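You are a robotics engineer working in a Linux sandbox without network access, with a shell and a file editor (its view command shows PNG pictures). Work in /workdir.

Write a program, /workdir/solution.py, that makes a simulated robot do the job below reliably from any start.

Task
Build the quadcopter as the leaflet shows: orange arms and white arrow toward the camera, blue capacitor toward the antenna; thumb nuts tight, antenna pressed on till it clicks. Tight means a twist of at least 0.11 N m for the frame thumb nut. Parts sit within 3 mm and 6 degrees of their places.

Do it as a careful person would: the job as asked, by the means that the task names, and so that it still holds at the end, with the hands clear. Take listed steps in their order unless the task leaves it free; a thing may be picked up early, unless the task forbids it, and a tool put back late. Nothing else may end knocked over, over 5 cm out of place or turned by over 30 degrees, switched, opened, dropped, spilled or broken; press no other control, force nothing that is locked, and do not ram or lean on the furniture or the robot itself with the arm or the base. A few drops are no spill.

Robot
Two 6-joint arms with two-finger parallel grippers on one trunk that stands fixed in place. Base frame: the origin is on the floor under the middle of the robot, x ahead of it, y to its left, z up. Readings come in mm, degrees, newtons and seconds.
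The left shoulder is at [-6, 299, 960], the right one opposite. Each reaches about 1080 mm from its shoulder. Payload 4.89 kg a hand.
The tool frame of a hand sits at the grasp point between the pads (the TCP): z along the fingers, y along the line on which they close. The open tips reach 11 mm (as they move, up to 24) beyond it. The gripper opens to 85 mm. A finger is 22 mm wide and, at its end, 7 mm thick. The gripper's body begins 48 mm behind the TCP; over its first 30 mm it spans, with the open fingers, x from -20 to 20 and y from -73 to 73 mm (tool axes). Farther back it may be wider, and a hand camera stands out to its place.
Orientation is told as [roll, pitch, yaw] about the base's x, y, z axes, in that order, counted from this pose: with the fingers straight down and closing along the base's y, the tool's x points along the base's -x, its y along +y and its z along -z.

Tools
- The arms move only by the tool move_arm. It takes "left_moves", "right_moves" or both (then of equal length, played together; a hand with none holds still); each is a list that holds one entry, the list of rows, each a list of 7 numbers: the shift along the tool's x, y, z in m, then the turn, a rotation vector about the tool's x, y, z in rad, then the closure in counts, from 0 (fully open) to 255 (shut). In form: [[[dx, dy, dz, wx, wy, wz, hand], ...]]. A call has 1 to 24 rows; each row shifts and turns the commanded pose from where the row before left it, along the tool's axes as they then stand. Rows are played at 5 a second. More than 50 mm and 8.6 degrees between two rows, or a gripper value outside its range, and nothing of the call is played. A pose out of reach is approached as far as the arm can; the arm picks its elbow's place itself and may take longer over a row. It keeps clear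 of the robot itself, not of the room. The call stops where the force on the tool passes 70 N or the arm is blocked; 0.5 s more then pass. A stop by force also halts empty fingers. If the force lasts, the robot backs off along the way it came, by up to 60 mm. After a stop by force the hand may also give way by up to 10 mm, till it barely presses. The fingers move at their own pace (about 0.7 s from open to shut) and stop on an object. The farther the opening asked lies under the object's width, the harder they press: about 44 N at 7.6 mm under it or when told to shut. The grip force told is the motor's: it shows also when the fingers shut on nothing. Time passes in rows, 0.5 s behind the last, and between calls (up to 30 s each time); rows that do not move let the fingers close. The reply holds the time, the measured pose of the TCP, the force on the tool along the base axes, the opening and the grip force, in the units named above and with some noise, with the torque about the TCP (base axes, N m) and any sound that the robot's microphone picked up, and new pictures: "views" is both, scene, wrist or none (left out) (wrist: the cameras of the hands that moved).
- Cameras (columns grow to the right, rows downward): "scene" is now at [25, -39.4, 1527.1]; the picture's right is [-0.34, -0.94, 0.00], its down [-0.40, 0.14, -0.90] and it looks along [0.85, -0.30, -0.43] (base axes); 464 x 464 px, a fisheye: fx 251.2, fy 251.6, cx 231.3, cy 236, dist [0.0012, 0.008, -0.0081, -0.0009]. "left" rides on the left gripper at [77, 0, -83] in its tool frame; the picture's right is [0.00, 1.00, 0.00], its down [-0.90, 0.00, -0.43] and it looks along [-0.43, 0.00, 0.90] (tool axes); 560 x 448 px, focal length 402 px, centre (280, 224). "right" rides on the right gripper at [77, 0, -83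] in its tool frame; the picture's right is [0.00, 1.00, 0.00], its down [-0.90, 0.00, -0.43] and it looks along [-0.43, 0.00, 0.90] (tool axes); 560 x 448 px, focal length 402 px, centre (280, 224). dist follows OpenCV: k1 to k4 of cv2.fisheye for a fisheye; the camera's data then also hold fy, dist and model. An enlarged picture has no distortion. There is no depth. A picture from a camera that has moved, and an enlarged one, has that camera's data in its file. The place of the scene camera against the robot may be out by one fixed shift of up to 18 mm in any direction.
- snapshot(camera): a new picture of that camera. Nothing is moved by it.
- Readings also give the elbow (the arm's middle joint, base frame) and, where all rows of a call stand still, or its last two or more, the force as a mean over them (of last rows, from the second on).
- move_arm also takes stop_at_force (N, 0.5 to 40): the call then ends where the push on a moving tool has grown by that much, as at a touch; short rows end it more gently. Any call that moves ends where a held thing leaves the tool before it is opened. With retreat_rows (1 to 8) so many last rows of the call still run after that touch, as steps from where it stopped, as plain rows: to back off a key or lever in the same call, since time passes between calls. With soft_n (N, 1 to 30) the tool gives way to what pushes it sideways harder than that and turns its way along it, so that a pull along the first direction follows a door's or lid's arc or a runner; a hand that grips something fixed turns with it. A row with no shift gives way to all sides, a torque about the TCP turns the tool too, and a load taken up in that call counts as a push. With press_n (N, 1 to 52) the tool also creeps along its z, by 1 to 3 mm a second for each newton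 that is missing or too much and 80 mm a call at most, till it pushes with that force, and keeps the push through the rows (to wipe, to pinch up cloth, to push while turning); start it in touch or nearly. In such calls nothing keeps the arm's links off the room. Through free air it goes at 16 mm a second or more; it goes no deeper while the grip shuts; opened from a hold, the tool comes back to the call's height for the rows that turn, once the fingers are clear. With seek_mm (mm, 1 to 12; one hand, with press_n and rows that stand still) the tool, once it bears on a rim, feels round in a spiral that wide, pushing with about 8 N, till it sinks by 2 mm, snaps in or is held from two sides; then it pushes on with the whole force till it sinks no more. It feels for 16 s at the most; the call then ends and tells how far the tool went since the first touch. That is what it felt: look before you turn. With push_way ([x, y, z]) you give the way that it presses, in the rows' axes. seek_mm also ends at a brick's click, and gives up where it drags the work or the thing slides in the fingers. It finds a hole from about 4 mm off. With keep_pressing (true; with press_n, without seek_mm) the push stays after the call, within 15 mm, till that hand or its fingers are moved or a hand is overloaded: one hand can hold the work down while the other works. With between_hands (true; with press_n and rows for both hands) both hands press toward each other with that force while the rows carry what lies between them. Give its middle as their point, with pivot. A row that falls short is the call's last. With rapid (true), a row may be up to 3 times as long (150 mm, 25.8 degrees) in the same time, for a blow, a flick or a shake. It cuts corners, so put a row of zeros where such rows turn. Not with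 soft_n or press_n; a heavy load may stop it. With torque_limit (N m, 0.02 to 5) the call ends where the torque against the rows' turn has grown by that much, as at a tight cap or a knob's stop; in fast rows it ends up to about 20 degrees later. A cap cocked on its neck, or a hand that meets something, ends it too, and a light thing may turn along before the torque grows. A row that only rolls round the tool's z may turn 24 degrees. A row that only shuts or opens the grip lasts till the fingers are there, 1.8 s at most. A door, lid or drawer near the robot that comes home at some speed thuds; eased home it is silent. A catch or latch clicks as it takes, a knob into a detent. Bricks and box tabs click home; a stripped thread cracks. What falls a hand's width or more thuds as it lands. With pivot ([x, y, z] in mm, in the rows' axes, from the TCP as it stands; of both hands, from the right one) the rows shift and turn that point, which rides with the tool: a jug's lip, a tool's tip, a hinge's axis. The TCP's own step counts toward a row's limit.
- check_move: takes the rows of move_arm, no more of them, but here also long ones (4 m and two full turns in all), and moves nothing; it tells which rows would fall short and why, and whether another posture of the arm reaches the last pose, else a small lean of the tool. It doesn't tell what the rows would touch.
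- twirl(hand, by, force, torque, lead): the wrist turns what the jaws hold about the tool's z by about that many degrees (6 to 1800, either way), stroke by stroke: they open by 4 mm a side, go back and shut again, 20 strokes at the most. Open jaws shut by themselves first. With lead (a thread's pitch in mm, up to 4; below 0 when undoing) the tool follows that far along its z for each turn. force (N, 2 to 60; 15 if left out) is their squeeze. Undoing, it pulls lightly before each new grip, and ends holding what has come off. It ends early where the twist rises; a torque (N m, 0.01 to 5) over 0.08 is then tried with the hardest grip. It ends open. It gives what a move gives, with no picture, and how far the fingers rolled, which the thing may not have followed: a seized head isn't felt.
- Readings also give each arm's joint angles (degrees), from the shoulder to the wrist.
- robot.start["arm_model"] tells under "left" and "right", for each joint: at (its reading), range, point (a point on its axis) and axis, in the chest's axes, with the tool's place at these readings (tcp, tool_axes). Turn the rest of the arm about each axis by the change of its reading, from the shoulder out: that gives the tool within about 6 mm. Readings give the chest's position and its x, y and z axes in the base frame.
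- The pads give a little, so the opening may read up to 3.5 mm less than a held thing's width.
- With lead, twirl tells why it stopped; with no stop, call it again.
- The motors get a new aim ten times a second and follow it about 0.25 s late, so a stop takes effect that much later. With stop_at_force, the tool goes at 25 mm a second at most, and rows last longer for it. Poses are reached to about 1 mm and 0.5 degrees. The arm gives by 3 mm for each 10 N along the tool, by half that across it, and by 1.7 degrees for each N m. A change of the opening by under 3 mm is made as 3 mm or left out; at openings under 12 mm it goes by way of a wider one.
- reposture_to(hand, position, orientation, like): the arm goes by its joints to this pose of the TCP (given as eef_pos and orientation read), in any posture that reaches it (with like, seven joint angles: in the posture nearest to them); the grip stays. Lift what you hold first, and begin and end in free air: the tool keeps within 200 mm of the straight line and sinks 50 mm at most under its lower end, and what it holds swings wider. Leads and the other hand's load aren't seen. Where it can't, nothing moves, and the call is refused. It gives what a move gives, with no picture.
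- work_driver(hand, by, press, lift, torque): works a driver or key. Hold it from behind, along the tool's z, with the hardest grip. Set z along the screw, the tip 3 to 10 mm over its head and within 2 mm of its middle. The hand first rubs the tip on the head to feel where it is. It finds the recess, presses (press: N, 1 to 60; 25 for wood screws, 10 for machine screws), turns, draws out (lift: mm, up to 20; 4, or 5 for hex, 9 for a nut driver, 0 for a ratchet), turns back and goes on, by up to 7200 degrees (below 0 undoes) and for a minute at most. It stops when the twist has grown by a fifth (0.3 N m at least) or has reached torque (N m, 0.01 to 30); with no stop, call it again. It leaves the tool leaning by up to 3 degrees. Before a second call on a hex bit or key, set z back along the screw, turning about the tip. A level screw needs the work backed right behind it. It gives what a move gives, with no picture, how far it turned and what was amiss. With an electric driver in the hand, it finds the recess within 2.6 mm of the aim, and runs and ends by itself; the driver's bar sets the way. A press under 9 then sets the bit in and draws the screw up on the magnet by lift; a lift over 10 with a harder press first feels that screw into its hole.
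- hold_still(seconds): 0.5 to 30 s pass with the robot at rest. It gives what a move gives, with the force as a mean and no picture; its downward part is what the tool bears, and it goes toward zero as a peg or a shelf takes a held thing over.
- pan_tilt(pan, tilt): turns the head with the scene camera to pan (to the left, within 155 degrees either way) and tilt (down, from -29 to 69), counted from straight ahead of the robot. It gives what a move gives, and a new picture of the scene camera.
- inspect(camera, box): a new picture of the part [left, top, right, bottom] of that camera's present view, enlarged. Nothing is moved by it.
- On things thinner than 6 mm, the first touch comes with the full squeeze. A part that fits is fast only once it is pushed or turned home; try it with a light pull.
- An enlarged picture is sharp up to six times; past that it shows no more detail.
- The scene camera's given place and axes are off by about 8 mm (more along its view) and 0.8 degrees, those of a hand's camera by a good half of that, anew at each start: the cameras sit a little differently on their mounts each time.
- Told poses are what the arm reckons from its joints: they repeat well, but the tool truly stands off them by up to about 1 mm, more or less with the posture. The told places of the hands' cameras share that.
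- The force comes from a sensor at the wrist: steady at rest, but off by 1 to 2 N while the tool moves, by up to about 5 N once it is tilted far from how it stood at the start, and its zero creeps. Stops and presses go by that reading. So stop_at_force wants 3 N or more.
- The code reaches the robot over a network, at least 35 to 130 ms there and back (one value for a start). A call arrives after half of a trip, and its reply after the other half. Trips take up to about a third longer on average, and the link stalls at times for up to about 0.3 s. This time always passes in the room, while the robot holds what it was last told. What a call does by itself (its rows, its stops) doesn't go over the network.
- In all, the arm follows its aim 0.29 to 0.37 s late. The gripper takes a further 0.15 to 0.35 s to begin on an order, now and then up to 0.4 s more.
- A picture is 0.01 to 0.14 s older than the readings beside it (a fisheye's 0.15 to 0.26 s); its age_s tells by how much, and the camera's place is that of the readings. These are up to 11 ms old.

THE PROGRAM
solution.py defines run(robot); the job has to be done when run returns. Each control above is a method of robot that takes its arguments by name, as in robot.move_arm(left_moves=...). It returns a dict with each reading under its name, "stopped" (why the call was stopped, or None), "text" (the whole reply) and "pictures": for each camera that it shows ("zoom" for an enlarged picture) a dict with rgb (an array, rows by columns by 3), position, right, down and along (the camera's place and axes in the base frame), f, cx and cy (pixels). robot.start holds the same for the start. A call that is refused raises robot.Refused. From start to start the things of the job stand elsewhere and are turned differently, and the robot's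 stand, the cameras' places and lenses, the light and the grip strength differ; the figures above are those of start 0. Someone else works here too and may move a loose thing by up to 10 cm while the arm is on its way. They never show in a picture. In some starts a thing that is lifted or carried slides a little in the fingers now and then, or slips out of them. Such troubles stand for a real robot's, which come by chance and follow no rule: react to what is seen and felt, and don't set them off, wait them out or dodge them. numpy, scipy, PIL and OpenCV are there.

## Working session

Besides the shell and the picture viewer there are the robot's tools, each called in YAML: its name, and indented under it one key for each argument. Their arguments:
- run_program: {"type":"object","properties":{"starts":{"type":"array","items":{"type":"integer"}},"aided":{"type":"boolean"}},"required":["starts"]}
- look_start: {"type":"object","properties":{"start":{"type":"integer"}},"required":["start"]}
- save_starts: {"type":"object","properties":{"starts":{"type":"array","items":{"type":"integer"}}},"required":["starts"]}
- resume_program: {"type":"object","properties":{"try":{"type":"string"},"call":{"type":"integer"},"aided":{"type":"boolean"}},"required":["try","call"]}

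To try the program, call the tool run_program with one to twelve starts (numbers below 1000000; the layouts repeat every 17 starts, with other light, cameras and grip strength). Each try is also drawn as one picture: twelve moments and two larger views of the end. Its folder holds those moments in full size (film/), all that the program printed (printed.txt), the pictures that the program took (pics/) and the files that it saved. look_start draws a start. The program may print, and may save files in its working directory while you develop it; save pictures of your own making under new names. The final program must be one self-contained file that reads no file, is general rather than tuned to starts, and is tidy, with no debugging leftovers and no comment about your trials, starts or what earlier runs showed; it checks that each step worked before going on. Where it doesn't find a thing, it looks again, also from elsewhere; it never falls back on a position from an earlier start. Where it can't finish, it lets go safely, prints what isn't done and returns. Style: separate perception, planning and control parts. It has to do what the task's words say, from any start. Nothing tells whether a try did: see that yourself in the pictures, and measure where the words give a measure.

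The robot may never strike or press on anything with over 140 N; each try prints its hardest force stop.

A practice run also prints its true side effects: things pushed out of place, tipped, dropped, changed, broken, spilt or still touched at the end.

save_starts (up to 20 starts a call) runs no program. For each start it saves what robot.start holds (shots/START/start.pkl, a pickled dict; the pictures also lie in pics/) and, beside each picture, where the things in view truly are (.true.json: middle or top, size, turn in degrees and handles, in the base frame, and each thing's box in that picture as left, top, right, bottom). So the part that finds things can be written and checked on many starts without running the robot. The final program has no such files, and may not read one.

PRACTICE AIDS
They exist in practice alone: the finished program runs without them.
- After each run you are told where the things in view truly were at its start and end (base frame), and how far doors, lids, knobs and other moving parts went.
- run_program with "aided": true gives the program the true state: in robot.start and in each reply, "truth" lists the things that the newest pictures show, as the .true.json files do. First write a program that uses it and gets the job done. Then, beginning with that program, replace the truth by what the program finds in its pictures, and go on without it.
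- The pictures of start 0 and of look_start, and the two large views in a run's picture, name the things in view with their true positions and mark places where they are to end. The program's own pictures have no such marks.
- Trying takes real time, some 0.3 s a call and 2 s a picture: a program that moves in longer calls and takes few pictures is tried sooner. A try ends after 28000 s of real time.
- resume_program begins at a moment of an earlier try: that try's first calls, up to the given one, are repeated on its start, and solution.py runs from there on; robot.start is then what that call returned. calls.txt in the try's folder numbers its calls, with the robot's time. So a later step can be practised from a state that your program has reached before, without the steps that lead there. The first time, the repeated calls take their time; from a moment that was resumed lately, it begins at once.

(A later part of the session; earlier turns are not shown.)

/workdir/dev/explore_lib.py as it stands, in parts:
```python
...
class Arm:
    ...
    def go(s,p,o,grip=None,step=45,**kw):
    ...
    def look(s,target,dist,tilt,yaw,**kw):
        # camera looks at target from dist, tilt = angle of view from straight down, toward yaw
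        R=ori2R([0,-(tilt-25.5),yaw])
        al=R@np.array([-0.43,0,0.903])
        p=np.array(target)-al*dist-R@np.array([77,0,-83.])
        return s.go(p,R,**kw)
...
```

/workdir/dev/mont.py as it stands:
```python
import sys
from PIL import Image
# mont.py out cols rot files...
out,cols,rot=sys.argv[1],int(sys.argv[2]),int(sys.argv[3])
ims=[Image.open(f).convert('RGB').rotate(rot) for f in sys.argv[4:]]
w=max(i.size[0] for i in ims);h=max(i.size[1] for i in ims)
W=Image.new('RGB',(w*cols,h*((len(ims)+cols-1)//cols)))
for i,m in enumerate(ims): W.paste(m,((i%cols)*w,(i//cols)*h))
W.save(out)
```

run_program:
  starts: [0]
  aided: true

```text
start 0: the program ran to its end; ended at 22 s after 26 calls; force stops 0; side effects: none; picture: runs/003_start0/film.png
truly, at the start (base frame, mm): bottom plate middle [908.0, -248.0, 767.0], turned 100.0 degrees; orange motor arm middle [727.0, 145.0, 763.0], turned 55.0 degrees; standoff middle [761.0, -511.0, 758.0], turned 23.0 degrees; orange motor arm middle [883.0, -1.0, 769.0], turned -91.0 degrees; standoff middle [860.0, -616.0, 758.0], turned 143.0 degrees; teal motor arm middle [833.0, 0.0, 769.0], turned -91.0 degrees; standoff middle [736.0, -604.0, 754.0], turned 167.0 degrees; teal motor arm middle [933.0, -2.0, 769.0], turned -91.0 degrees; standoff middle [802.0, -575.0, 758.0], turned 1.0 degrees; clamp plate middle [781.0, -703.0, 770.0], turned -147.0 degrees; speed controller board middle [885.0, -487.0, 749.0], turned -90.0 degrees; nose camera middle [811.0, 126.0, 757.0], turned -91.0 degrees; top plate middle [866.0, -691.0, 755.0], turned -2.0 degrees; frame thumb nut middle [791.0, -475.0, 750.0], turned -90.0 degrees; frame thumb nut middle [897.0, -588.0, 750.0], turned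 162.0 degrees; tail antenna middle [897.0, 129.0, 780.0], turned -91.0 degrees
truly, at the end (base frame, mm): bottom plate middle [908.0, -248.0, 767.0], turned 100.0 degrees; orange motor arm middle [727.0, 145.0, 763.0], turned 55.0 degrees; standoff middle [761.0, -511.0, 758.0], turned 23.0 degrees; orange motor arm middle [883.0, -1.0, 769.0], turned -91.0 degrees; standoff middle [860.0, -616.0, 758.0], turned 143.0 degrees; teal motor arm middle [833.0, 0.0, 769.0], turned -91.0 degrees; standoff middle [736.0, -604.0, 754.0], turned 167.0 degrees; teal motor arm middle [933.0, -2.0, 769.0], turned -91.0 degrees; standoff middle [802.0, -575.0, 758.0], turned 1.0 degrees; clamp plate middle [781.0, -703.0, 770.0], turned -147.0 degrees; speed controller board middle [885.0, -487.0, 749.0], turned -90.0 degrees; flight controller board middle [943.0, -493.0, 748.0], turned -90.0 degrees; nose camera middle [811.0, 126.0, 757.0], turned -91.0 degrees; top plate middle [866.0, -691.0, 755.0], turned -2.0 degrees; frame thumb nut middle [791.0, -475.0, 750.0], turned -90.0 degrees; frame thumb nut middle [1038.0, -538.0, 746.0], turned 71.0 degrees
], 'yaw': -91.0, 'tilt': 0, 'foot_top_z': [740.0, 755.0]}, {'name': 'plate tray', 'centre': [861.0, -585.0, 748.0], 'size': [280.0, 224.0, 16.0], 'yaw': -90.0, 'tilt': 0, 'foot_top_z': [740.0, 756.0]}]
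[{"name": "bottom plate", "centre": [908.0, -248.0, 767.0], "size": [171.0, 58.0, 55.0], "yaw": 100.0, "tilt": 0, "foot_top_z": [740.0, 795.0]}, {"name": "orange motor arm", "centre": [727.0, 145.0, 763.0], "size": [140.0, 28.0, 49.0], "yaw": 55.0, "tilt": 3, "foot_top_z": [735.0, 791.0]}, {"name": "standoff", "centre": [761.0, -511.0, 758.0], "size": [10.0, 10.0, 28.0], "yaw": 23.0, "tilt": 0, "foot_top_z": [744.0, 772.0]}, {"name": "orange motor arm", "centre": [883.0, -1.0, 769.0], "size": [140.0, 28.0, 49.0], "yaw": -91.0, "tilt": 0, "foot_top_z": [744.0, 793.0]}, {"name": "standoff", "centre": [860.0, -616.0, 758.0], "size": [10.0, 10.0, 28.0], "yaw": 143.0, "tilt": 0, "foot_top_z": [744.0, 772.0]}, {"name": "teal motor arm", "centre": [833.0, 0.0, 769.0], "size": [140.0, 28.0, 49.0], "yaw": -91.0, "tilt": 0, "foot_top_z": [744.0, 793.0]}, {"name": "standoff", "centre": [736.0, -604.0, 754.0], "size": [10.0, 10.0, 28.0], "yaw": 167.0, "tilt": 0, "foot_top_z": [740.0, 768.0]}, {"name": "teal motor arm", "centre": [933.0, -2.0, 769.0], "size": [140.0, 28.0, 49.0], "yaw": -91.0, "tilt": 0, "foot_top_z": [744.0, 793.0]}, {"name": "standoff", "centre": [802.0, -575.0, 758.0], "size": [10.0, 10.0, 28.0], "yaw": 1.0, "tilt": 0, "foot_top_z": [744.0, 772.0]}, {"name": "clamp plate", "centre": [781.0, -703.0, 770.0], "size": [82.0, 58.0, 24.0], "yaw": -147.0, "tilt": 5, "foot_top_z": [754.0, 786.0]}, {"name": "speed controller board", "centre": [885.0, -487.0, 749.0], "size": [59.0, 42.0, 10.0], "yaw": -90.0, "tilt": 0, "foot_top_z": [744.0, 754.0]}, {"name": "flight controller board", "centre": [943.0, -493.0, 748.0], "size": [39.0, 39.0, 8.0], "yaw": -90.0, "tilt": 0, "foot_top_z": [744.0, 752.0]}, {"name": "nose camera", "centre": [811.0, 126.0, 757.0], "size": [28.0, 32.0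, 27.0], "yaw": -91.0, "tilt": 0, "foot_top_z": [744.0, 771.0]}, {"name": "top plate", "centre": [866.0, -691.0, 755.0], "size": [136.0, 58.0, 4.0], "yaw": -2.0, "tilt": 0, "foot_top_z": [753.0, 757.0]}, {"name": "frame thumb nut", "centre": [791.0, -475.0, 750.0], "size": [17.0, 17.0, 12.0], "yaw": -90.0, "tilt": 0, "foot_top_z": [744.0, 756.0]}, {"name": "frame thumb nut", "centre": [1038.0, -538.0, 746.0], "size": [17.0, 17.0, 12.0], "yaw": 71.0, "tilt": 0, "foot_top_z": [740.0, 752.0]}]
```

```bash
cd /workdir; head -c 3000 runs/003_start0/printed.txt; ls runs/003_start0/pics | grep png | tr '\n' ' '; P=runs/003_start0/pics; python3 dev/mont.py pics/m1.png 2 180 $P/003_right.png $P/004_zoom.png $P/005_right.png $P/006_zoom.png;  python3 dev/mont.py pics/m2.png 3 180 $P/007_right.png $P/009_zoom.png $P/008_zoom.png $P/012_right.png $P/011_zoom.png $P/010_zoom.png
```

```text
[{'name': 'bottom plate', 'centre': [908.0, -248.0, 767.0], 'size': [171.0, 58.0, 55.0], 'yaw': 100.0, 'tilt': 0, 'foot_top_z': [740.0, 795.0]}, {'name': 'orange motor arm', 'centre': [727.0, 145.0, 763.0], 'size': [140.0, 28.0, 49.0], 'yaw': 55.0, 'tilt': 3, 'foot_top_z': [735.0, 791.0]}, {'name': 'orange motor arm', 'centre': [883.0, -1.0, 769.0], 'size': [140.0, 28.0, 49.0], 'yaw': -91.0, 'tilt': 0, 'foot_top_z': [744.0, 793.0]}, {'name': 'teal motor arm', 'centre': [833.0, 0.0, 769.0], 'size': [140.0, 28.0, 49.0], 'yaw': -91.0, 'tilt': 0, 'foot_top_z': [744.0, 793.0]}, {'name': 'teal motor arm', 'centre': [933.0, -2.0, 769.0], 'size': [140.0, 28.0, 49.0], 'yaw': -91.0, 'tilt': 0, 'foot_top_z': [744.0, 793.0]}, {'name': 'clamp plate', 'centre': [781.0, -703.0, 770.0], 'size': [82.0, 58.0, 24.0], 'yaw': -147.0, 'tilt': 5, 'foot_top_z': [754.0, 786.0]}, {'name': 'speed controller board', 'centre':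 [885.0, -487.0, 749.0], 'size': [59.0, 42.0, 10.0], 'yaw': -90.0, 'tilt': 0, 'foot_top_z': [744.0, 754.0]}, {'name': 'nose camera', 'centre': [811.0, 126.0, 757.0], 'size': [28.0, 32.0, 27.0], 'yaw': -91.0, 'tilt': 0, 'foot_top_z': [744.0, 771.0]}, {'name': 'tail antenna', 'centre': [897.0, 129.0, 780.0], 'size': [18.0, 18.0, 72.0], 'yaw': -91.0, 'tilt': 0, 'foot_top_z': [744.0, 816.0]}, {'name': 'quadcopter leaflet', 'centre': [1135.0, -231.0, 873.0], 'size': [420.0, 193.0, 265.0], 'yaw': -81.0, 'tilt': 0, 'foot_top_z': [740.0, 1005.0]}, {'name': 'arm tray', 'centre': [851.0, 37.0, 747.0], 'size': [270.0, 224.0, 15.0], 'yaw': -91.0, 'tilt': 0, 'foot_top_z': [740.0, 755.0]}, {'name': 'plate tray', 'centre': [861.0, -585.0, 748.0], 'size': [280.0, 224.0, 16.0], 'yaw': -90.0, 'tilt': 0, 'foot_top_z': [740.0, 756.0]}]
[{"name": "bottom plate", "centre": [908.0, -248.0, 767.0], "size": [171.0, 58.0, 55.0], "yaw": 100.0, "tilt": 0, "foot_top_z": [740.0, 795.0]}, {"name": "orange motor arm", "centre": [727.0, 145.0, 763.0], "size": [140.0, 28.0, 49.0], "yaw": 55.0, "tilt": 3, "foot_top_z": [735.0, 791.0]}, {"name": "standoff", "centre": [761.0, -511.0, 758.0], "size": [10.0, 10.0, 28.0], "yaw": 23.0, "tilt": 0, "foot_top_z": [744.0, 772.0]}, {"name": "orange motor arm", "centre": [883.0, -1.0, 769.0], "size": [140.0, 28.0, 49.0], "yaw": -91.0, "tilt": 0, "foot_top_z": [744.0, 793.0]}, {"name": "standoff", "centre": [860.0, -616.0, 758.0], "size": [10.0, 10.0, 28.0], "yaw": 143.0, "tilt": 0, "foot_top_z": [744.0, 772.0]}, {"name": "teal motor arm", "centre": [833.0, 0.0, 769.0], "size": [140.0, 28.0, 49.0], "yaw": -91.0, "tilt": 0, "foot_top_z": [744.0, 793.0]}, {"name": "standoff", "centre": [736.0, -604.0, 754.0], "size": [10.0, 10.0, 28.0], "yaw": 167.0, "tilt": 0, "foot_top_z":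 [740.0, 768.0]}, {"name": "teal motor arm", "centre": [933.0, -2.0, 769.0], "size": [140.0, 28.0, 49.0], "yaw": -91.0, "tilt": 0, "foot_top_z": [744.0, 793.0]}, {"name": "standoff", "centre": [802.0, -575.0, 758.0], "size": [10.0, 10.0, 28.0], "yaw": 1.0, "tilt": 0, "foot_top_z": [000_left.png 000_right.png 000_scene.png 002_right.png 003_right.png 005_zoom.png 006_right.png 007_zoom.png 008_right.png 010_zoom.png 011_zoom.png 012_zoom.png 013_zoom.png 014_right.png 015_zoom.png 016_zoom.png 017_zoom.png 018_zoom.png 019_left.png 021_zoom.png 022_zoom.png 023_zoom.png 024_zoom.png 025_left.png 026_zoom.png 027_zoom.png 028_zoom.png 029_zoom.png Traceback (most recent call last):
  File "/workdir/dev/mont.py", line 5, in <module>
    ims=[Image.open(f).convert('RGB').rotate(rot) for f in sys.argv[4:]]
         ~~~~~~~~~~^^^
    fp = builtins.open(filename, "rb")
FileNotFoundError: [Errno 2] No such file or directory: 'runs/003_start0/pics/004_zoom.png'
Traceback (most recent call last):
  File "/workdir/dev/mont.py", line 5, in <module>
    ims=[Image.open(f).convert('RGB').rotate(rot) for f in sys.argv[4:]]
         ~~~~~~~~~~^^^
FileNotFoundError: [Errno 2] No such file or directory: 'runs/003_start0/pics/007_right.png'
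```

View /workdir/pics/m1.png

```text
The path /workdir/pics/m1.png does not exist. Please provide a valid path.
```

View /workdir/pics/m2.png

```text
The path /workdir/pics/m2.png does not exist. Please provide a valid path.
```

```bash
cd /workdir && P=runs/003_start0/pics; python3 dev/mont.py pics/m1.png 2 180 $P/003_right.png $P/005_zoom.png $P/006_right.png $P/007_zoom.png;  python3 dev/mont.py pics/m2.png 3 180 $P/008_right.png $P/013_zoom.png $P/012_zoom.png $P/014_right.png $P/011_zoom.png $P/010_zoom.png; python3 dev/mont.py pics/m3.png 3 180 $P/019_left.png $P/024_zoom.png $P/023_zoom.png $P/025_left.png $P/022_zoom.png $P/021_zoom.png; cat runs/003_start0/calls.txt | head -12
```

```text
1 2.1 s move_arm
2 4.7 s move_arm
3 7.1 s move_arm
4 7.2 s inspect
5 9.2 s move_arm
6 9.3 s inspect
7 12.7 s move_arm
8 12.8 s inspect
9 12.9 s inspect
10 13.0 s inspect
11 13.1 s inspect
12 15.7 s move_arm
```

View /workdir/pics/m1.png

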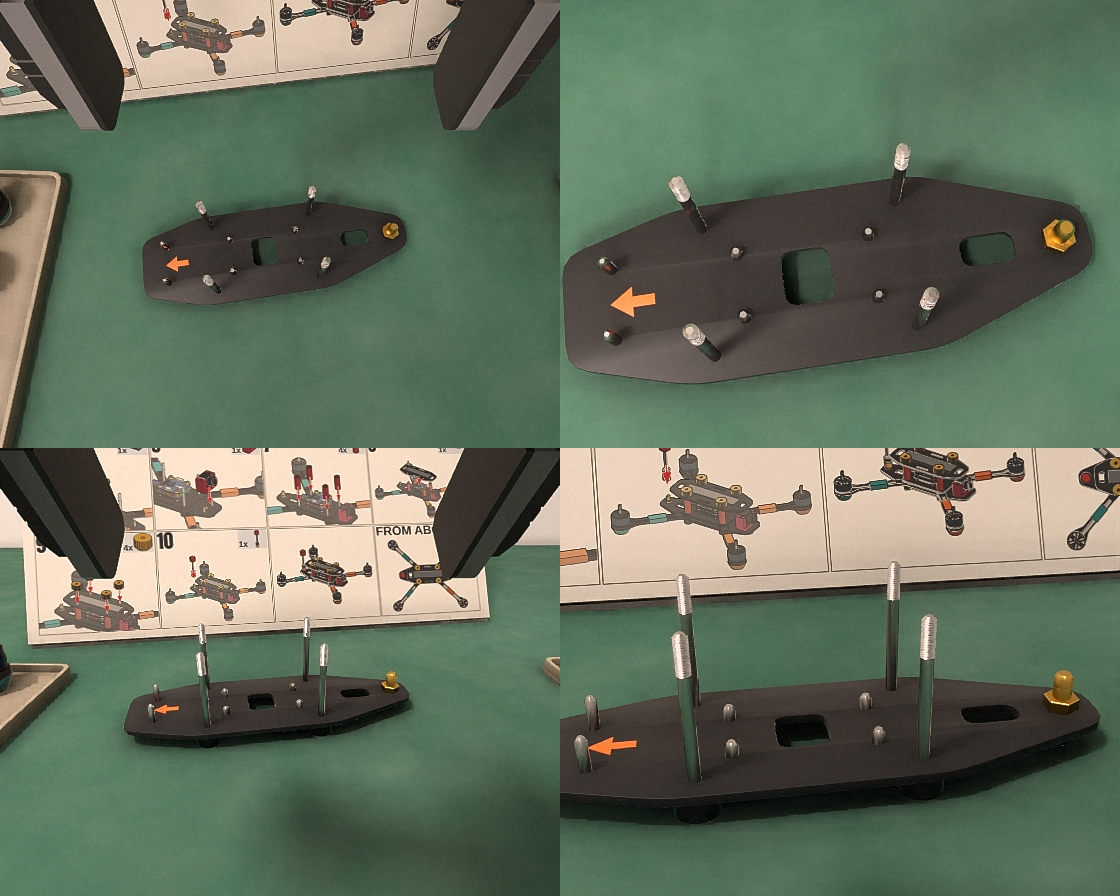

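View /workdir/pics/m2.png

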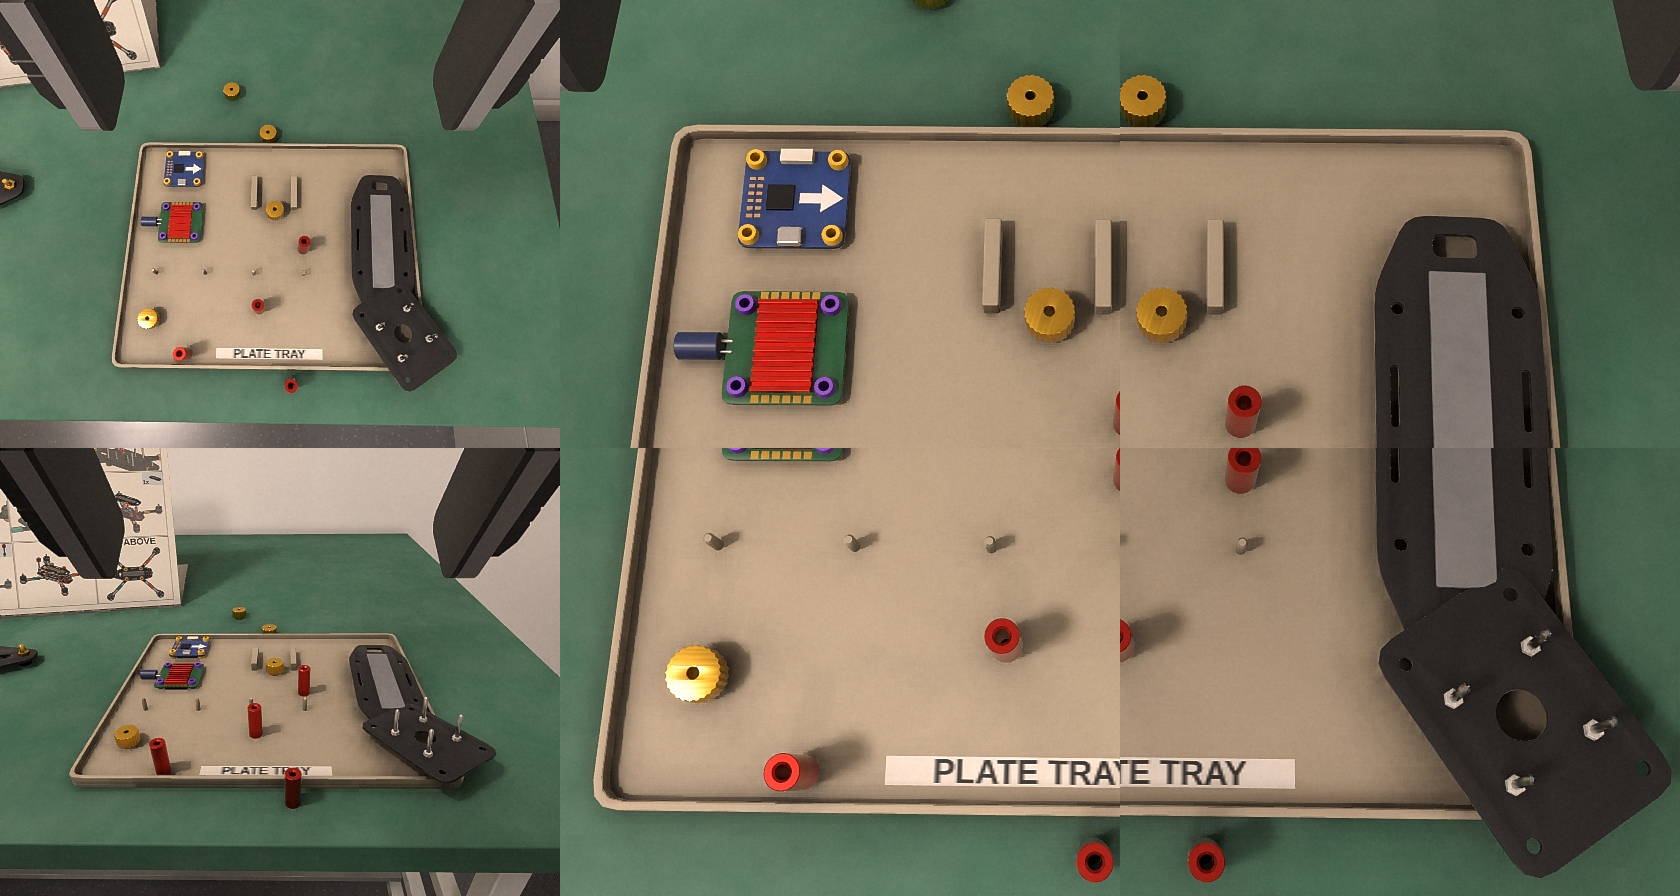

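View /workdir/pics/m3.png

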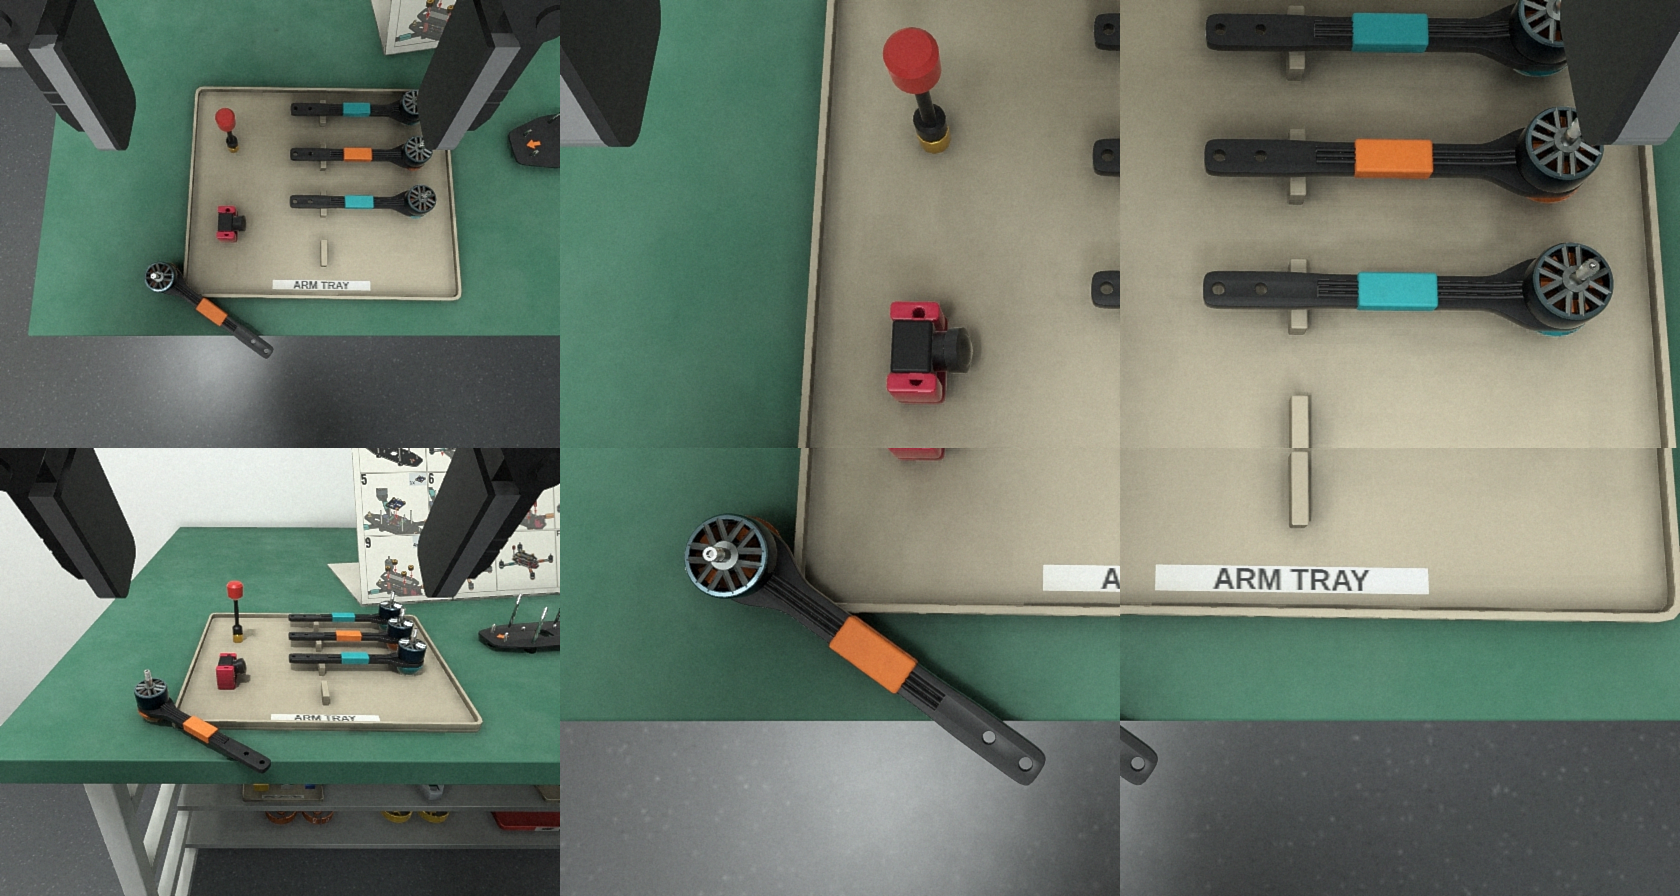

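```bash
cd /workdir && cat dev/explore_lib.py > solution.py; cat >> solution.py <<'E'
def run(robot):
    L=Arm(robot,'left'); R=Arm(robot,'right')
    T={}
    def note(r):
        for t in r.get('truth') or []: T[(t['name'],tuple(t['centre']))]=t
    note(robot.start)
    r=L.look([840,110,740],480,3,0,views='wrist'); note(r)
    r=R.look([840,-560,740],480,3,0,views='wrist'); note(r)
    for b in [[50,20,330,244],[230,20,510,244],[50,200,330,424],[230,200,510,424]]:
        note(robot.inspect(camera='left',box=b)); note(robot.inspect(camera='right',box=b))
    r=L.go([600,350,1100],[0,0,0])
    r=R.look([840,-240,740],480,3,0,views='both'); note(r)
    json.dump(list(T.values()),open('truth.json','w'))
E
```

```text
(no output)
```

run_program:
  starts: [0,1,2,3,4,5,6,7,8]
  aided: true

```text
start 0: the program ran to its end; ended at 11 s after 12 calls; force stops 0; side effects: none; picture: runs/004_start0/film.png
truly, at the start (base frame, mm): bottom plate middle [908.0, -248.0, 767.0], turned 100.0 degrees; orange motor arm middle [727.0, 145.0, 763.0], turned 55.0 degrees; standoff middle [761.0, -511.0, 758.0], turned 23.0 degrees; orange motor arm middle [883.0, -1.0, 769.0], turned -91.0 degrees; standoff middle [860.0, -616.0, 758.0], turned 143.0 degrees; teal motor arm middle [833.0, 0.0, 769.0], turned -91.0 degrees; standoff middle [736.0, -604.0, 754.0], turned 167.0 degrees; teal motor arm middle [933.0, -2.0, 769.0], turned -91.0 degrees; standoff middle [802.0, -575.0, 758.0], turned 1.0 degrees; clamp plate middle [781.0, -703.0, 770.0], turned -147.0 degrees; speed controller board middle [885.0, -487.0, 749.0], turned -90.0 degrees; nose camera middle [811.0, 126.0, 757.0], turned -91.0 degrees; top plate middle [866.0, -691.0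, 755.0], turned -2.0 degrees; frame thumb nut middle [791.0, -475.0, 750.0], turned -90.0 degrees; frame thumb nut middle [897.0, -588.0, 750.0], turned 162.0 degrees; tail antenna middle [897.0, 129.0, 780.0], turned -91.0 degrees
truly, at the end (base frame, mm): bottom plate middle [908.0, -248.0, 767.0], turned 100.0 degrees; orange motor arm middle [727.0, 145.0, 763.0], turned 55.0 degrees; standoff middle [761.0, -511.0, 758.0], turned 23.0 degrees; orange motor arm middle [883.0, -1.0, 769.0], turned -91.0 degrees; teal motor arm middle [833.0, 0.0, 769.0], turned -91.0 degrees; teal motor arm middle [933.0, -2.0, 769.0], turned -91.0 degrees; standoff middle [802.0, -575.0, 758.0], turned 1.0 degrees; speed controller board middle [885.0, -487.0, 749.0], turned -90.0 degrees; flight controller board middle [943.0, -493.0, 748.0], turned -90.0 degrees; nose camera middle [811.0, 126.0, 757.0], turned -91.0 degrees; frame thumb nut middle [791.0, -475.0, 750.0], turned -90.0 degrees; frame thumb nut middle [1038.0, -538.0, 746.0], turned 71.0 degrees; frame thumb nut middle [897.0, -588.0, 750.0], turned 162.0 degrees; frame thumb nut middle [985.0, -580.0, 746.0], turned -124.0 degrees; tail antenna middle [897.0, 129.0, 780.0], turned -91.0 degrees; quadcopter leaflet middle [1135.0, -231.0, 873.0], turned -81.0 degrees

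start 1: the program ran to its end; ended at 12 s after 12 calls; force stops 0; side effects: none; picture: runs/004_start1/film.png
truly, at the start (base frame, mm): bottom plate middle [928.0, -282.0, 767.0], turned 169.0 degrees; orange motor arm middle [841.0, -11.0, 769.0], turned -87.0 degrees; standoff middle [817.0, -439.0, 754.0], turned -145.0 degrees; orange motor arm middle [941.0, -6.0, 769.0], turned -87.0 degrees; standoff middle [784.0, -707.0, 754.0], turned -131.0 degrees; teal motor arm middle [891.0, -8.0, 769.0], turned -87.0 degrees; standoff middle [963.0, -585.0, 758.0], turned -26.0 degrees; teal motor arm middle [991.0, -3.0, 769.0], turned -87.0 degrees; standoff middle [826.0, -677.0, 758.0], turned -34.0 degrees; clamp plate middle [913.0, -709.0, 767.0], turned -141.0 degrees; speed controller board middle [935.0, -486.0, 749.0], turned -90.0 degrees; flight controller board middle [993.0, -493.0, 748.0], turned -90.0 degrees; nose camera middle [834.0, 94.0, 757.0], turned 144.0 degrees; top plate middle [916.0, -688.0, 755.0], turned 0.0 degrees; frame thumb nut middle [841.0, -475.0, 750.0], turned -90.0 degrees; frame thumb nut middle [898.0, -559.0, 750.0], turned -61.0 degrees
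truly, at the end (base frame, mm): bottom plate middle [928.0, -282.0, 767.0], turned 169.0 degrees; orange motor arm middle [841.0, -11.0, 769.0], turned -87.0 degrees; standoff middle [817.0, -439.0, 754.0], turned -145.0 degrees; orange motor arm middle [941.0, -6.0, 769.0], turned -87.0 degrees; teal motor arm middle [891.0, -8.0, 769.0], turned -87.0 degrees; standoff middle [963.0, -585.0, 758.0], turned -26.0 degrees; teal motor arm middle [991.0, -3.0, 769.0], turned -87.0 degrees; speed controller board middle [935.0, -486.0, 749.0], turned -90.0 degrees; flight controller board middle [993.0, -493.0, 748.0], turned -90.0 degrees; nose camera middle [834.0, 94.0, 757.0], turned 144.0 degrees; frame thumb nut middle [841.0, -475.0, 750.0], turned -90.0 degrees; frame thumb nut middle [1033.0, -547.0, 746.0], turned 141.0 degrees; frame thumb nut middle [898.0, -559.0, 750.0], turned -61.0 degrees; tail antenna middle [946.0, 124.0, 780.0], turned -87.0 degrees

start 2: the program ran to its end; ended at 10 s after 12 calls; force stops 0; side effects: none; picture: runs/004_start2/film.png
truly, at the start (base frame, mm): bottom plate middle [849.0, -203.0, 767.0], turned 154.0 degrees; orange motor arm middle [706.0, 13.0, 764.0], turned -116.0 degrees; standoff middle [735.0, -466.0, 758.0], turned 10.0 degrees; orange motor arm middle [843.0, 47.0, 769.0], turned -90.0 degrees; teal motor arm middle [793.0, 47.0, 769.0], turned -90.0 degrees; teal motor arm middle [893.0, 47.0, 769.0], turned -90.0 degrees; standoff middle [823.0, -541.0, 758.0], turned -134.0 degrees; clamp plate middle [906.0, -504.0, 763.0], turned 156.0 degrees; speed controller board middle [835.0, -436.0, 749.0], turned -90.0 degrees; flight controller board middle [893.0, -443.0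, 748.0], turned -90.0 degrees; nose camera middle [725.0, 170.0, 757.0], turned -91.0 degrees; top plate middle [816.0, -638.0, 755.0], turned 0.0 degrees; frame thumb nut middle [723.0, -411.0, 750.0], turned 87.0 degrees; frame thumb nut middle [729.0, -500.0, 750.0], turned -176.0 degrees; arm tray middle [811.0, 85.0, 747.0], turned -90.0 degrees
truly, at the end (base frame, mm): bottom plate middle [849.0, -203.0, 767.0], turned 154.0 degrees; orange motor arm middle [706.0, 13.0, 764.0], turned -116.0 degrees; standoff middle [735.0, -466.0, 758.0], turned 10.0 degrees; orange motor arm middle [843.0, 47.0, 769.0], turned -90.0 degrees; teal motor arm middle [793.0, 47.0, 769.0], turned -90.0 degrees; standoff middle [881.0, -572.0, 758.0], turned 146.0 degrees; teal motor arm middle [893.0, 47.0, 769.0], turned -90.0 degrees; standoff middle [823.0, -541.0, 758.0], turned -134.0 degrees; clamp plate middle [906.0, -504.0, 763.0], turned 156.0 degrees; speed controller board middle [835.0, -436.0, 749.0], turned -90.0 degrees; flight controller board middle [893.0, -443.0, 748.0], turned -90.0 degrees; nose camera middle [725.0, 170.0, 757.0], turned -91.0 degrees; frame thumb nut middle [723.0, -411.0, 750.0], turned 87.0 degrees; frame thumb nut middle [998.0, -499.0, 746.0], turned -113.0 degrees; frame thumb nut middle [729.0, -500.0, 750.0], turned -176.0 degrees; tail antenna middle [855.0, 177.0, 780.0], turned -90.0 degrees

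start 3: the program ran to its end; ended at 9 s after 12 calls; force stops 0; side effects: none; picture: runs/004_start3/film.png
truly, at the start (base frame, mm): bottom plate middle [849.0, -214.0, 767.0], turned 77.0 degrees; orange motor arm middle [728.0, 80.0, 767.0], turned -70.0 degrees; standoff middle [690.0, -354.0, 754.0], turned 36.0 degrees; orange motor arm middle [849.0, 93.0, 769.0], turned -93.0 degrees; standoff middle [946.0, -450.0, 754.0], turned -45.0 degrees; teal motor arm middle [799.0, 96.0, 769.0], turned -93.0 degrees; standoff middle [691.0, -477.0, 754.0], turned 179.0 degrees; teal motor arm middle [899.0, 91.0, 769.0], turned -93.0 degrees; standoff middle [983.0, -511.0, 754.0], turned 40.0 degrees; clamp plate middle [824.0, -437.0, 764.0], turned -90.0 degrees; speed controller board middle [835.0, -387.0, 749.0], turned -90.0 degrees; flight controller board middle [893.0, -393.0, 748.0], turned -90.0 degrees; nose camera middle [746.0, 195.0, 757.0], turned -27.0 degrees; top plate middle [816.0, -588.0, 755.0], turned 0.0 degrees; frame thumb nut middle [741.0, -375.0, 750.0], turned -90.0 degrees; frame thumb nut middle [780.0, -437.0, 750.0], turned -110.0 degrees
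truly, at the end (base frame, mm): bottom plate middle [849.0, -214.0, 767.0], turned 77.0 degrees; orange motor arm middle [728.0, 80.0, 767.0], turned -70.0 degrees; standoff middle [690.0, -354.0, 754.0], turned 36.0 degrees; orange motor arm middle [849.0, 93.0, 769.0], turned -93.0 degrees; standoff middle [946.0, -450.0, 754.0], turned -45.0 degrees; teal motor arm middle [799.0, 96.0, 769.0], turned -93.0 degrees; standoff middle [691.0, -477.0, 754.0], turned 179.0 degrees; teal motor arm middle [899.0, 91.0, 769.0], turned -93.0 degrees; standoff middle [983.0, -511.0, 754.0], turned 40.0 degrees; clamp plate middle [824.0, -437.0, 764.0], turned -90.0 degrees; speed controller board middle [835.0, -387.0, 749.0], turned -90.0 degrees; flight controller board middle [893.0, -393.0, 748.0], turned -90.0 degrees; nose camera middle [746.0, 195.0, 757.0], turned -27.0 degrees; top plate middle [816.0, -588.0, 755.0], turned 0.0 degrees; frame thumb nut middle [741.0, -375.0, 750.0], turned -90.0 degrees; frame thumb nut middle [780.0, -437.0, 750.0], turned -110.0 degrees

start 4: the program ran to its end; ended at 10 s after 12 calls; force stops 0; side effects: none; picture: runs/004_start4/film.png
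truly, at the start (base frame, mm): bottom plate middle [853.0, -244.0, 767.0], turned 109.0 degrees; orange motor arm middle [743.0, -3.0, 769.0], turned -90.0 degrees; standoff middle [758.0, -485.0, 758.0], turned -61.0 degrees; orange motor arm middle [843.0, -3.0, 769.0], turned -90.0 degrees; standoff middle [996.0, -564.0, 754.0], turned -51.0 degrees; teal motor arm middle [793.0, -3.0, 769.0], turned -90.0 degrees; standoff middle [728.0, -655.0, 758.0], turned 111.0 degrees; teal motor arm middle [893.0, -3.0, 769.0], turned -90.0 degrees; standoff middle [692.0, -534.0, 754.0], turned -69.0 degrees; clamp plate middle [838.0, -718.0, 767.0], turned 43.0 degrees; speed controller board middle [838.0, -490.0, 749.0], turned -89.0 degrees; flight controller board middle [896.0, -495.0, 748.0], turned -89.0 degrees; nose camera middle [991.0, 106.0, 753.0], turned -109.0 degrees; top plate middle [822.0, -691.0, 755.0], turned 1.0 degrees; frame thumb nut middle [719.0, -474.0, 750.0], turned 112.0 degrees; frame thumb nut middle [745.0, -526.0, 750.0], turned -89.0 degrees
truly, at the end (base frame, mm): bottom plate middle [853.0, -244.0, 767.0], turned 109.0 degrees; orange motor arm middle [743.0, -3.0, 769.0], turned -90.0 degrees; standoff middle [758.0, -485.0, 758.0], turned -61.0 degrees; orange motor arm middle [843.0, -3.0, 769.0], turned -90.0 degrees; standoff middle [996.0, -564.0, 754.0], turned -51.0 degrees; teal motor arm middle [793.0, -3.0, 769.0], turned -90.0 degrees; teal motor arm middle [893.0, -3.0, 769.0], turned -90.0 degrees; standoff middle [692.0, -534.0, 754.0], turned -69.0 degrees; speed controller board middle [838.0, -490.0, 749.0], turned -89.0 degrees; flight controller board middle [896.0, -495.0, 748.0], turned -89.0 degrees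; nose camera middle [991.0, 106.0, 753.0], turned -109.0 degrees; frame thumb nut middle [719.0, -474.0, 750.0], turned 112.0 degrees; frame thumb nut middle [745.0, -526.0, 750.0], turned -89.0 degrees; frame thumb nut middle [741.0, -572.0, 750.0], turned -173.0 degrees; tail antenna middle [855.0, 127.0, 780.0], turned -90.0 degrees; quadcopter leaflet middle [1109.0, -271.0, 873.0], turned -97.0 degrees

start 5: the program ran to its end; ended at 13 s after 12 calls; force stops 0; side effects: none; picture: runs/004_start5/film.png
truly, at the start (base frame, mm): bottom plate middle [818.0, -276.0, 767.0], turned -36.0 degrees; orange motor arm middle [723.0, -49.0, 766.0], turned -55.0 degrees; standoff middle [912.0, -439.0, 754.0], turned 101.0 degrees; orange motor arm middle [846.0, -7.0, 769.0], turned -86.0 degrees; standoff middle [835.0, -568.0, 758.0], turned -41.0 degrees; teal motor arm middle [796.0, -10.0, 769.0], turned -86.0 degrees; standoff middle [818.0, -600.0, 758.0], turned -125.0 degrees; teal motor arm middle [896.0, -3.0, 769.0], turned -86.0 degrees; standoff middle [707.0, -652.0, 758.0], turned 37.0 degrees; clamp plate middle [895.0, -591.0, 764.0], turned -87.0 degrees; speed controller board middle [835.0, -487.0, 749.0], turned -90.0 degrees; flight controller board middle [893.0, -493.0, 748.0], turned -90.0 degrees; nose camera middle [734.0, 112.0, 757.0], turned 26.0 degrees; top plate middle [816.0, -688.0, 755.0], turned 0.0 degrees; frame thumb nut middle [741.0, -475.0, 750.0], turned -90.0 degrees; frame thumb nut middle [689.0, -610.0, 746.0], turned 27.0 degrees
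truly, at the end (base frame, mm): bottom plate middle [818.0, -276.0, 767.0], turned -36.0 degrees; orange motor arm middle [723.0, -49.0, 766.0], turned -55.0 degrees; standoff middle [912.0, -439.0, 754.0], turned 101.0 degrees; orange motor arm middle [846.0, -7.0, 769.0], turned -86.0 degrees; standoff middle [835.0, -568.0, 758.0], turned -41.0 degrees; teal motor arm middle [796.0, -10.0, 769.0], turned -86.0 degrees; standoff middle [818.0, -600.0, 758.0], turned -125.0 degrees; teal motor arm middle [896.0, -3.0, 769.0], turned -86.0 degrees; clamp plate middle [895.0, -591.0, 764.0], turned -87.0 degrees; speed controller board middle [835.0, -487.0, 749.0], turned -90.0 degrees; flight controller board middle [893.0, -493.0, 748.0], turned -90.0 degrees; nose camera middle [734.0, 112.0, 757.0], turned 26.0 degrees; frame thumb nut middle [741.0, -475.0, 750.0], turned -90.0 degrees; frame thumb nut middle [999.0, -520.0, 746.0], turned 59.0 degrees; frame thumb nut middle [744.0, -522.0, 750.0], turned -30.0 degrees; tail antenna middle [849.0, 123.0, 780.0], turned -86.0 degrees

start 6: the program ran to its end; ended at 11 s after 12 calls; force stops 0; side effects: none; picture: runs/004_start6/film.png
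truly, at the start (base frame, mm): bottom plate middle [806.0, -183.0, 767.0], turned 107.0 degrees; orange motor arm middle [746.0, -5.0, 764.0], turned 84.0 degrees; standoff middle [795.0, -361.0, 758.0], turned 142.0 degrees; orange motor arm middle [843.0, 97.0, 769.0], turned -90.0 degrees; standoff middle [759.0, -510.0, 758.0], turned 127.0 degrees; teal motor arm middle [793.0, 97.0, 769.0], turned -90.0 degrees; standoff middle [673.0, -450.0, 745.0], turned -79.0 degrees; teal motor arm middle [893.0, 97.0, 769.0], turned -90.0 degrees; standoff middle [900.0, -435.0, 758.0], turned 174.0 degrees; clamp plate middle [705.0, -604.0, 762.0], turned 140.0 degrees; speed controller board middle [835.0, -386.0, 749.0], turned -90.0 degrees; flight controller board middle [727.0, -401.0, 748.0], turned -110.0 degrees; nose camera middle [989.0, 229.0, 753.0], turned -28.0 degrees; top plate middle [816.0, -588.0, 755.0], turned 0.0 degrees; frame thumb nut middle [903.0, -334.0, 746.0], turned 141.0 degrees; frame thumb nut middle [865.0, -520.0, 750.0], turned 27.0 degrees
truly, at the end (base frame, mm): bottom plate middle [806.0, -183.0, 767.0], turned 107.0 degrees; orange motor arm middle [746.0, -5.0, 764.0], turned 84.0 degrees; standoff middle [795.0, -361.0, 758.0], turned 142.0 degrees; orange motor arm middle [843.0, 97.0, 769.0], turned -90.0 degrees; standoff middle [759.0, -510.0, 758.0], turned 127.0 degrees; teal motor arm middle [793.0, 97.0, 769.0], turned -90.0 degrees; standoff middle [673.0, -450.0, 745.0], turned -79.0 degrees; teal motor arm middle [893.0, 97.0, 769.0], turned -90.0 degrees; standoff middle [900.0, -435.0, 758.0], turned 174.0 degrees; clamp plate middle [705.0, -604.0, 762.0], turned 140.0 degrees; speed controller board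 middle [835.0, -386.0, 749.0], turned -90.0 degrees; flight controller board middle [727.0, -401.0, 748.0], turned -110.0 degrees; nose camera middle [989.0, 229.0, 753.0], turned -28.0 degrees; top plate middle [816.0, -588.0, 755.0], turned 0.0 degrees; frame thumb nut middle [903.0, -334.0, 746.0], turned 141.0 degrees; frame thumb nut middle [865.0, -520.0, 750.0], turned 27.0 degrees

start 7: the program ran to its end; ended at 10 s after 12 calls; force stops 0; side effects: none; picture: runs/004_start7/film.png
truly, at the start (base frame, mm): bottom plate middle [794.0, -189.0, 767.0], turned -152.0 degrees; orange motor arm middle [714.0, 91.0, 769.0], turned -87.0 degrees; standoff middle [736.0, -406.0, 758.0], turned -146.0 degrees; orange motor arm middle [814.0, 96.0, 769.0], turned -87.0 degrees; standoff middle [641.0, -597.0, 754.0], turned -178.0 degrees; teal motor arm middle [764.0, 94.0, 769.0], turned -87.0 degrees; standoff middle [804.0, -516.0, 758.0], turned 74.0 degrees; teal motor arm middle [864.0, 99.0, 769.0], turned -87.0 degrees; standoff middle [881.0, -566.0, 754.0], turned 178.0 degrees; clamp plate middle [641.0, -490.0, 760.0], turned -90.0 degrees; speed controller board middle [785.0, -386.0, 749.0], turned -90.0 degrees; flight controller board middle [843.0, -393.0, 748.0], turned -90.0 degrees; nose camera middle [726.0, 239.0, 757.0], turned -35.0 degrees; top plate middle [766.0, -588.0, 755.0], turned 0.0 degrees; frame thumb nut middle [715.0, -357.0, 750.0], turned -176.0 degrees; frame thumb nut middle [897.0, -425.0, 746.0], turned 57.0 degrees
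truly, at the end (base frame, mm): bottom plate middle [794.0, -189.0, 767.0], turned -152.0 degrees; orange motor arm middle [714.0, 91.0, 769.0], turned -87.0 degrees; standoff middle [736.0, -406.0, 758.0], turned -146.0 degrees; orange motor arm middle [814.0, 96.0, 769.0], turned -87.0 degrees; standoff middle [641.0, -597.0, 754.0], turned -178.0 degrees; teal motor arm middle [764.0, 94.0, 769.0], turned -87.0 degrees; standoff middle [804.0, -516.0, 758.0], turned 74.0 degrees; teal motor arm middle [864.0, 99.0, 769.0], turned -87.0 degrees; standoff middle [881.0, -566.0, 754.0], turned 178.0 degrees; clamp plate middle [641.0, -490.0, 760.0], turned -90.0 degrees; speed controller board middle [785.0, -386.0, 749.0], turned -90.0 degrees; flight controller board middle [843.0, -393.0, 748.0], turned -90.0 degrees; nose camera middle [726.0, 239.0, 757.0], turned -35.0 degrees; top plate middle [766.0, -588.0, 755.0], turned 0.0 degrees; frame thumb nut middle [715.0, -357.0, 750.0], turned -176.0 degrees; frame thumb nut middle [897.0, -425.0, 746.0], turned 57.0 degrees

start 8: the program ran to its end; ended at 10 s after 12 calls; force stops 0; side effects: none; picture: runs/004_start8/film.png
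truly, at the start (base frame, mm): bottom plate middle [897.0, -305.0, 767.0], turned 115.0 degrees; orange motor arm middle [762.0, -11.0, 769.0], turned -86.0 degrees; standoff middle [737.0, -517.0, 758.0], turned -16.0 degrees; orange motor arm middle [861.0, -4.0, 769.0], turned -86.0 degrees; teal motor arm middle [812.0, -7.0, 769.0], turned -86.0 degrees; teal motor arm middle [911.0, 0.0, 769.0], turned -86.0 degrees; standoff middle [813.0, -581.0, 758.0], turned 142.0 degrees; clamp plate middle [887.0, -547.0, 765.0], turned 141.0 degrees; speed controller board middle [835.0, -487.0, 749.0], turned -90.0 degrees; flight controller board middle [893.0, -493.0, 748.0], turned -90.0 degrees; nose camera middle [912.0, 131.0, 757.0], turned 86.0 degrees; top plate middle [816.0, -688.0, 755.0], turned 0.0 degrees; frame thumb nut middle [700.0, -436.0, 746.0], turned -146.0 degrees; frame thumb nut middle [688.0, -537.0, 746.0], turned 14.0 degrees; frame thumb nut middle [711.0, -627.0, 750.0], turned -52.0 degrees; frame thumb nut middle [685.0, -692.0, 746.0], turned -51.0 degrees
truly, at the end (base frame, mm): bottom plate middle [897.0, -305.0, 767.0], turned 115.0 degrees; orange motor arm middle [762.0, -11.0, 769.0], turned -86.0 degrees; standoff middle [737.0, -517.0, 758.0], turned -16.0 degrees; orange motor arm middle [861.0, -4.0, 769.0], turned -86.0 degrees; standoff middle [973.0, -579.0, 754.0], turned 12.0 degrees; teal motor arm middle [812.0, -7.0, 769.0], turned -86.0 degrees; teal motor arm middle [911.0, 0.0, 769.0], turned -86.0 degrees; standoff middle [813.0, -581.0, 758.0], turned 142.0 degrees; clamp plate middle [887.0, -547.0, 765.0], turned 141.0 degrees; speed controller board middle [835.0, -487.0, 749.0], turned -90.0 degrees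; flight controller board middle [893.0, -493.0, 748.0], turned -90.0 degrees; nose camera middle [912.0, 131.0, 757.0], turned 86.0 degrees; frame thumb nut middle [700.0, -436.0, 746.0], turned -146.0 degrees; frame thumb nut middle [688.0, -537.0, 746.0], turned 14.0 degrees; tail antenna middle [865.0, 126.0, 780.0], turned -86.0 degrees; quadcopter leaflet middle [1084.0, -314.0, 873.0], turned -87.0 degrees
```

```bash
cd /workdir; ls runs runs/*start8
```

```text
runs:
002_start0
003_start0
004_start0
004_start1
004_start2
004_start3
004_start4
004_start5
004_start6
004_start7
004_start8

runs/004_start8:
calls.txt
film
film.png
pics
printed.txt
solution.py
truth.json
```

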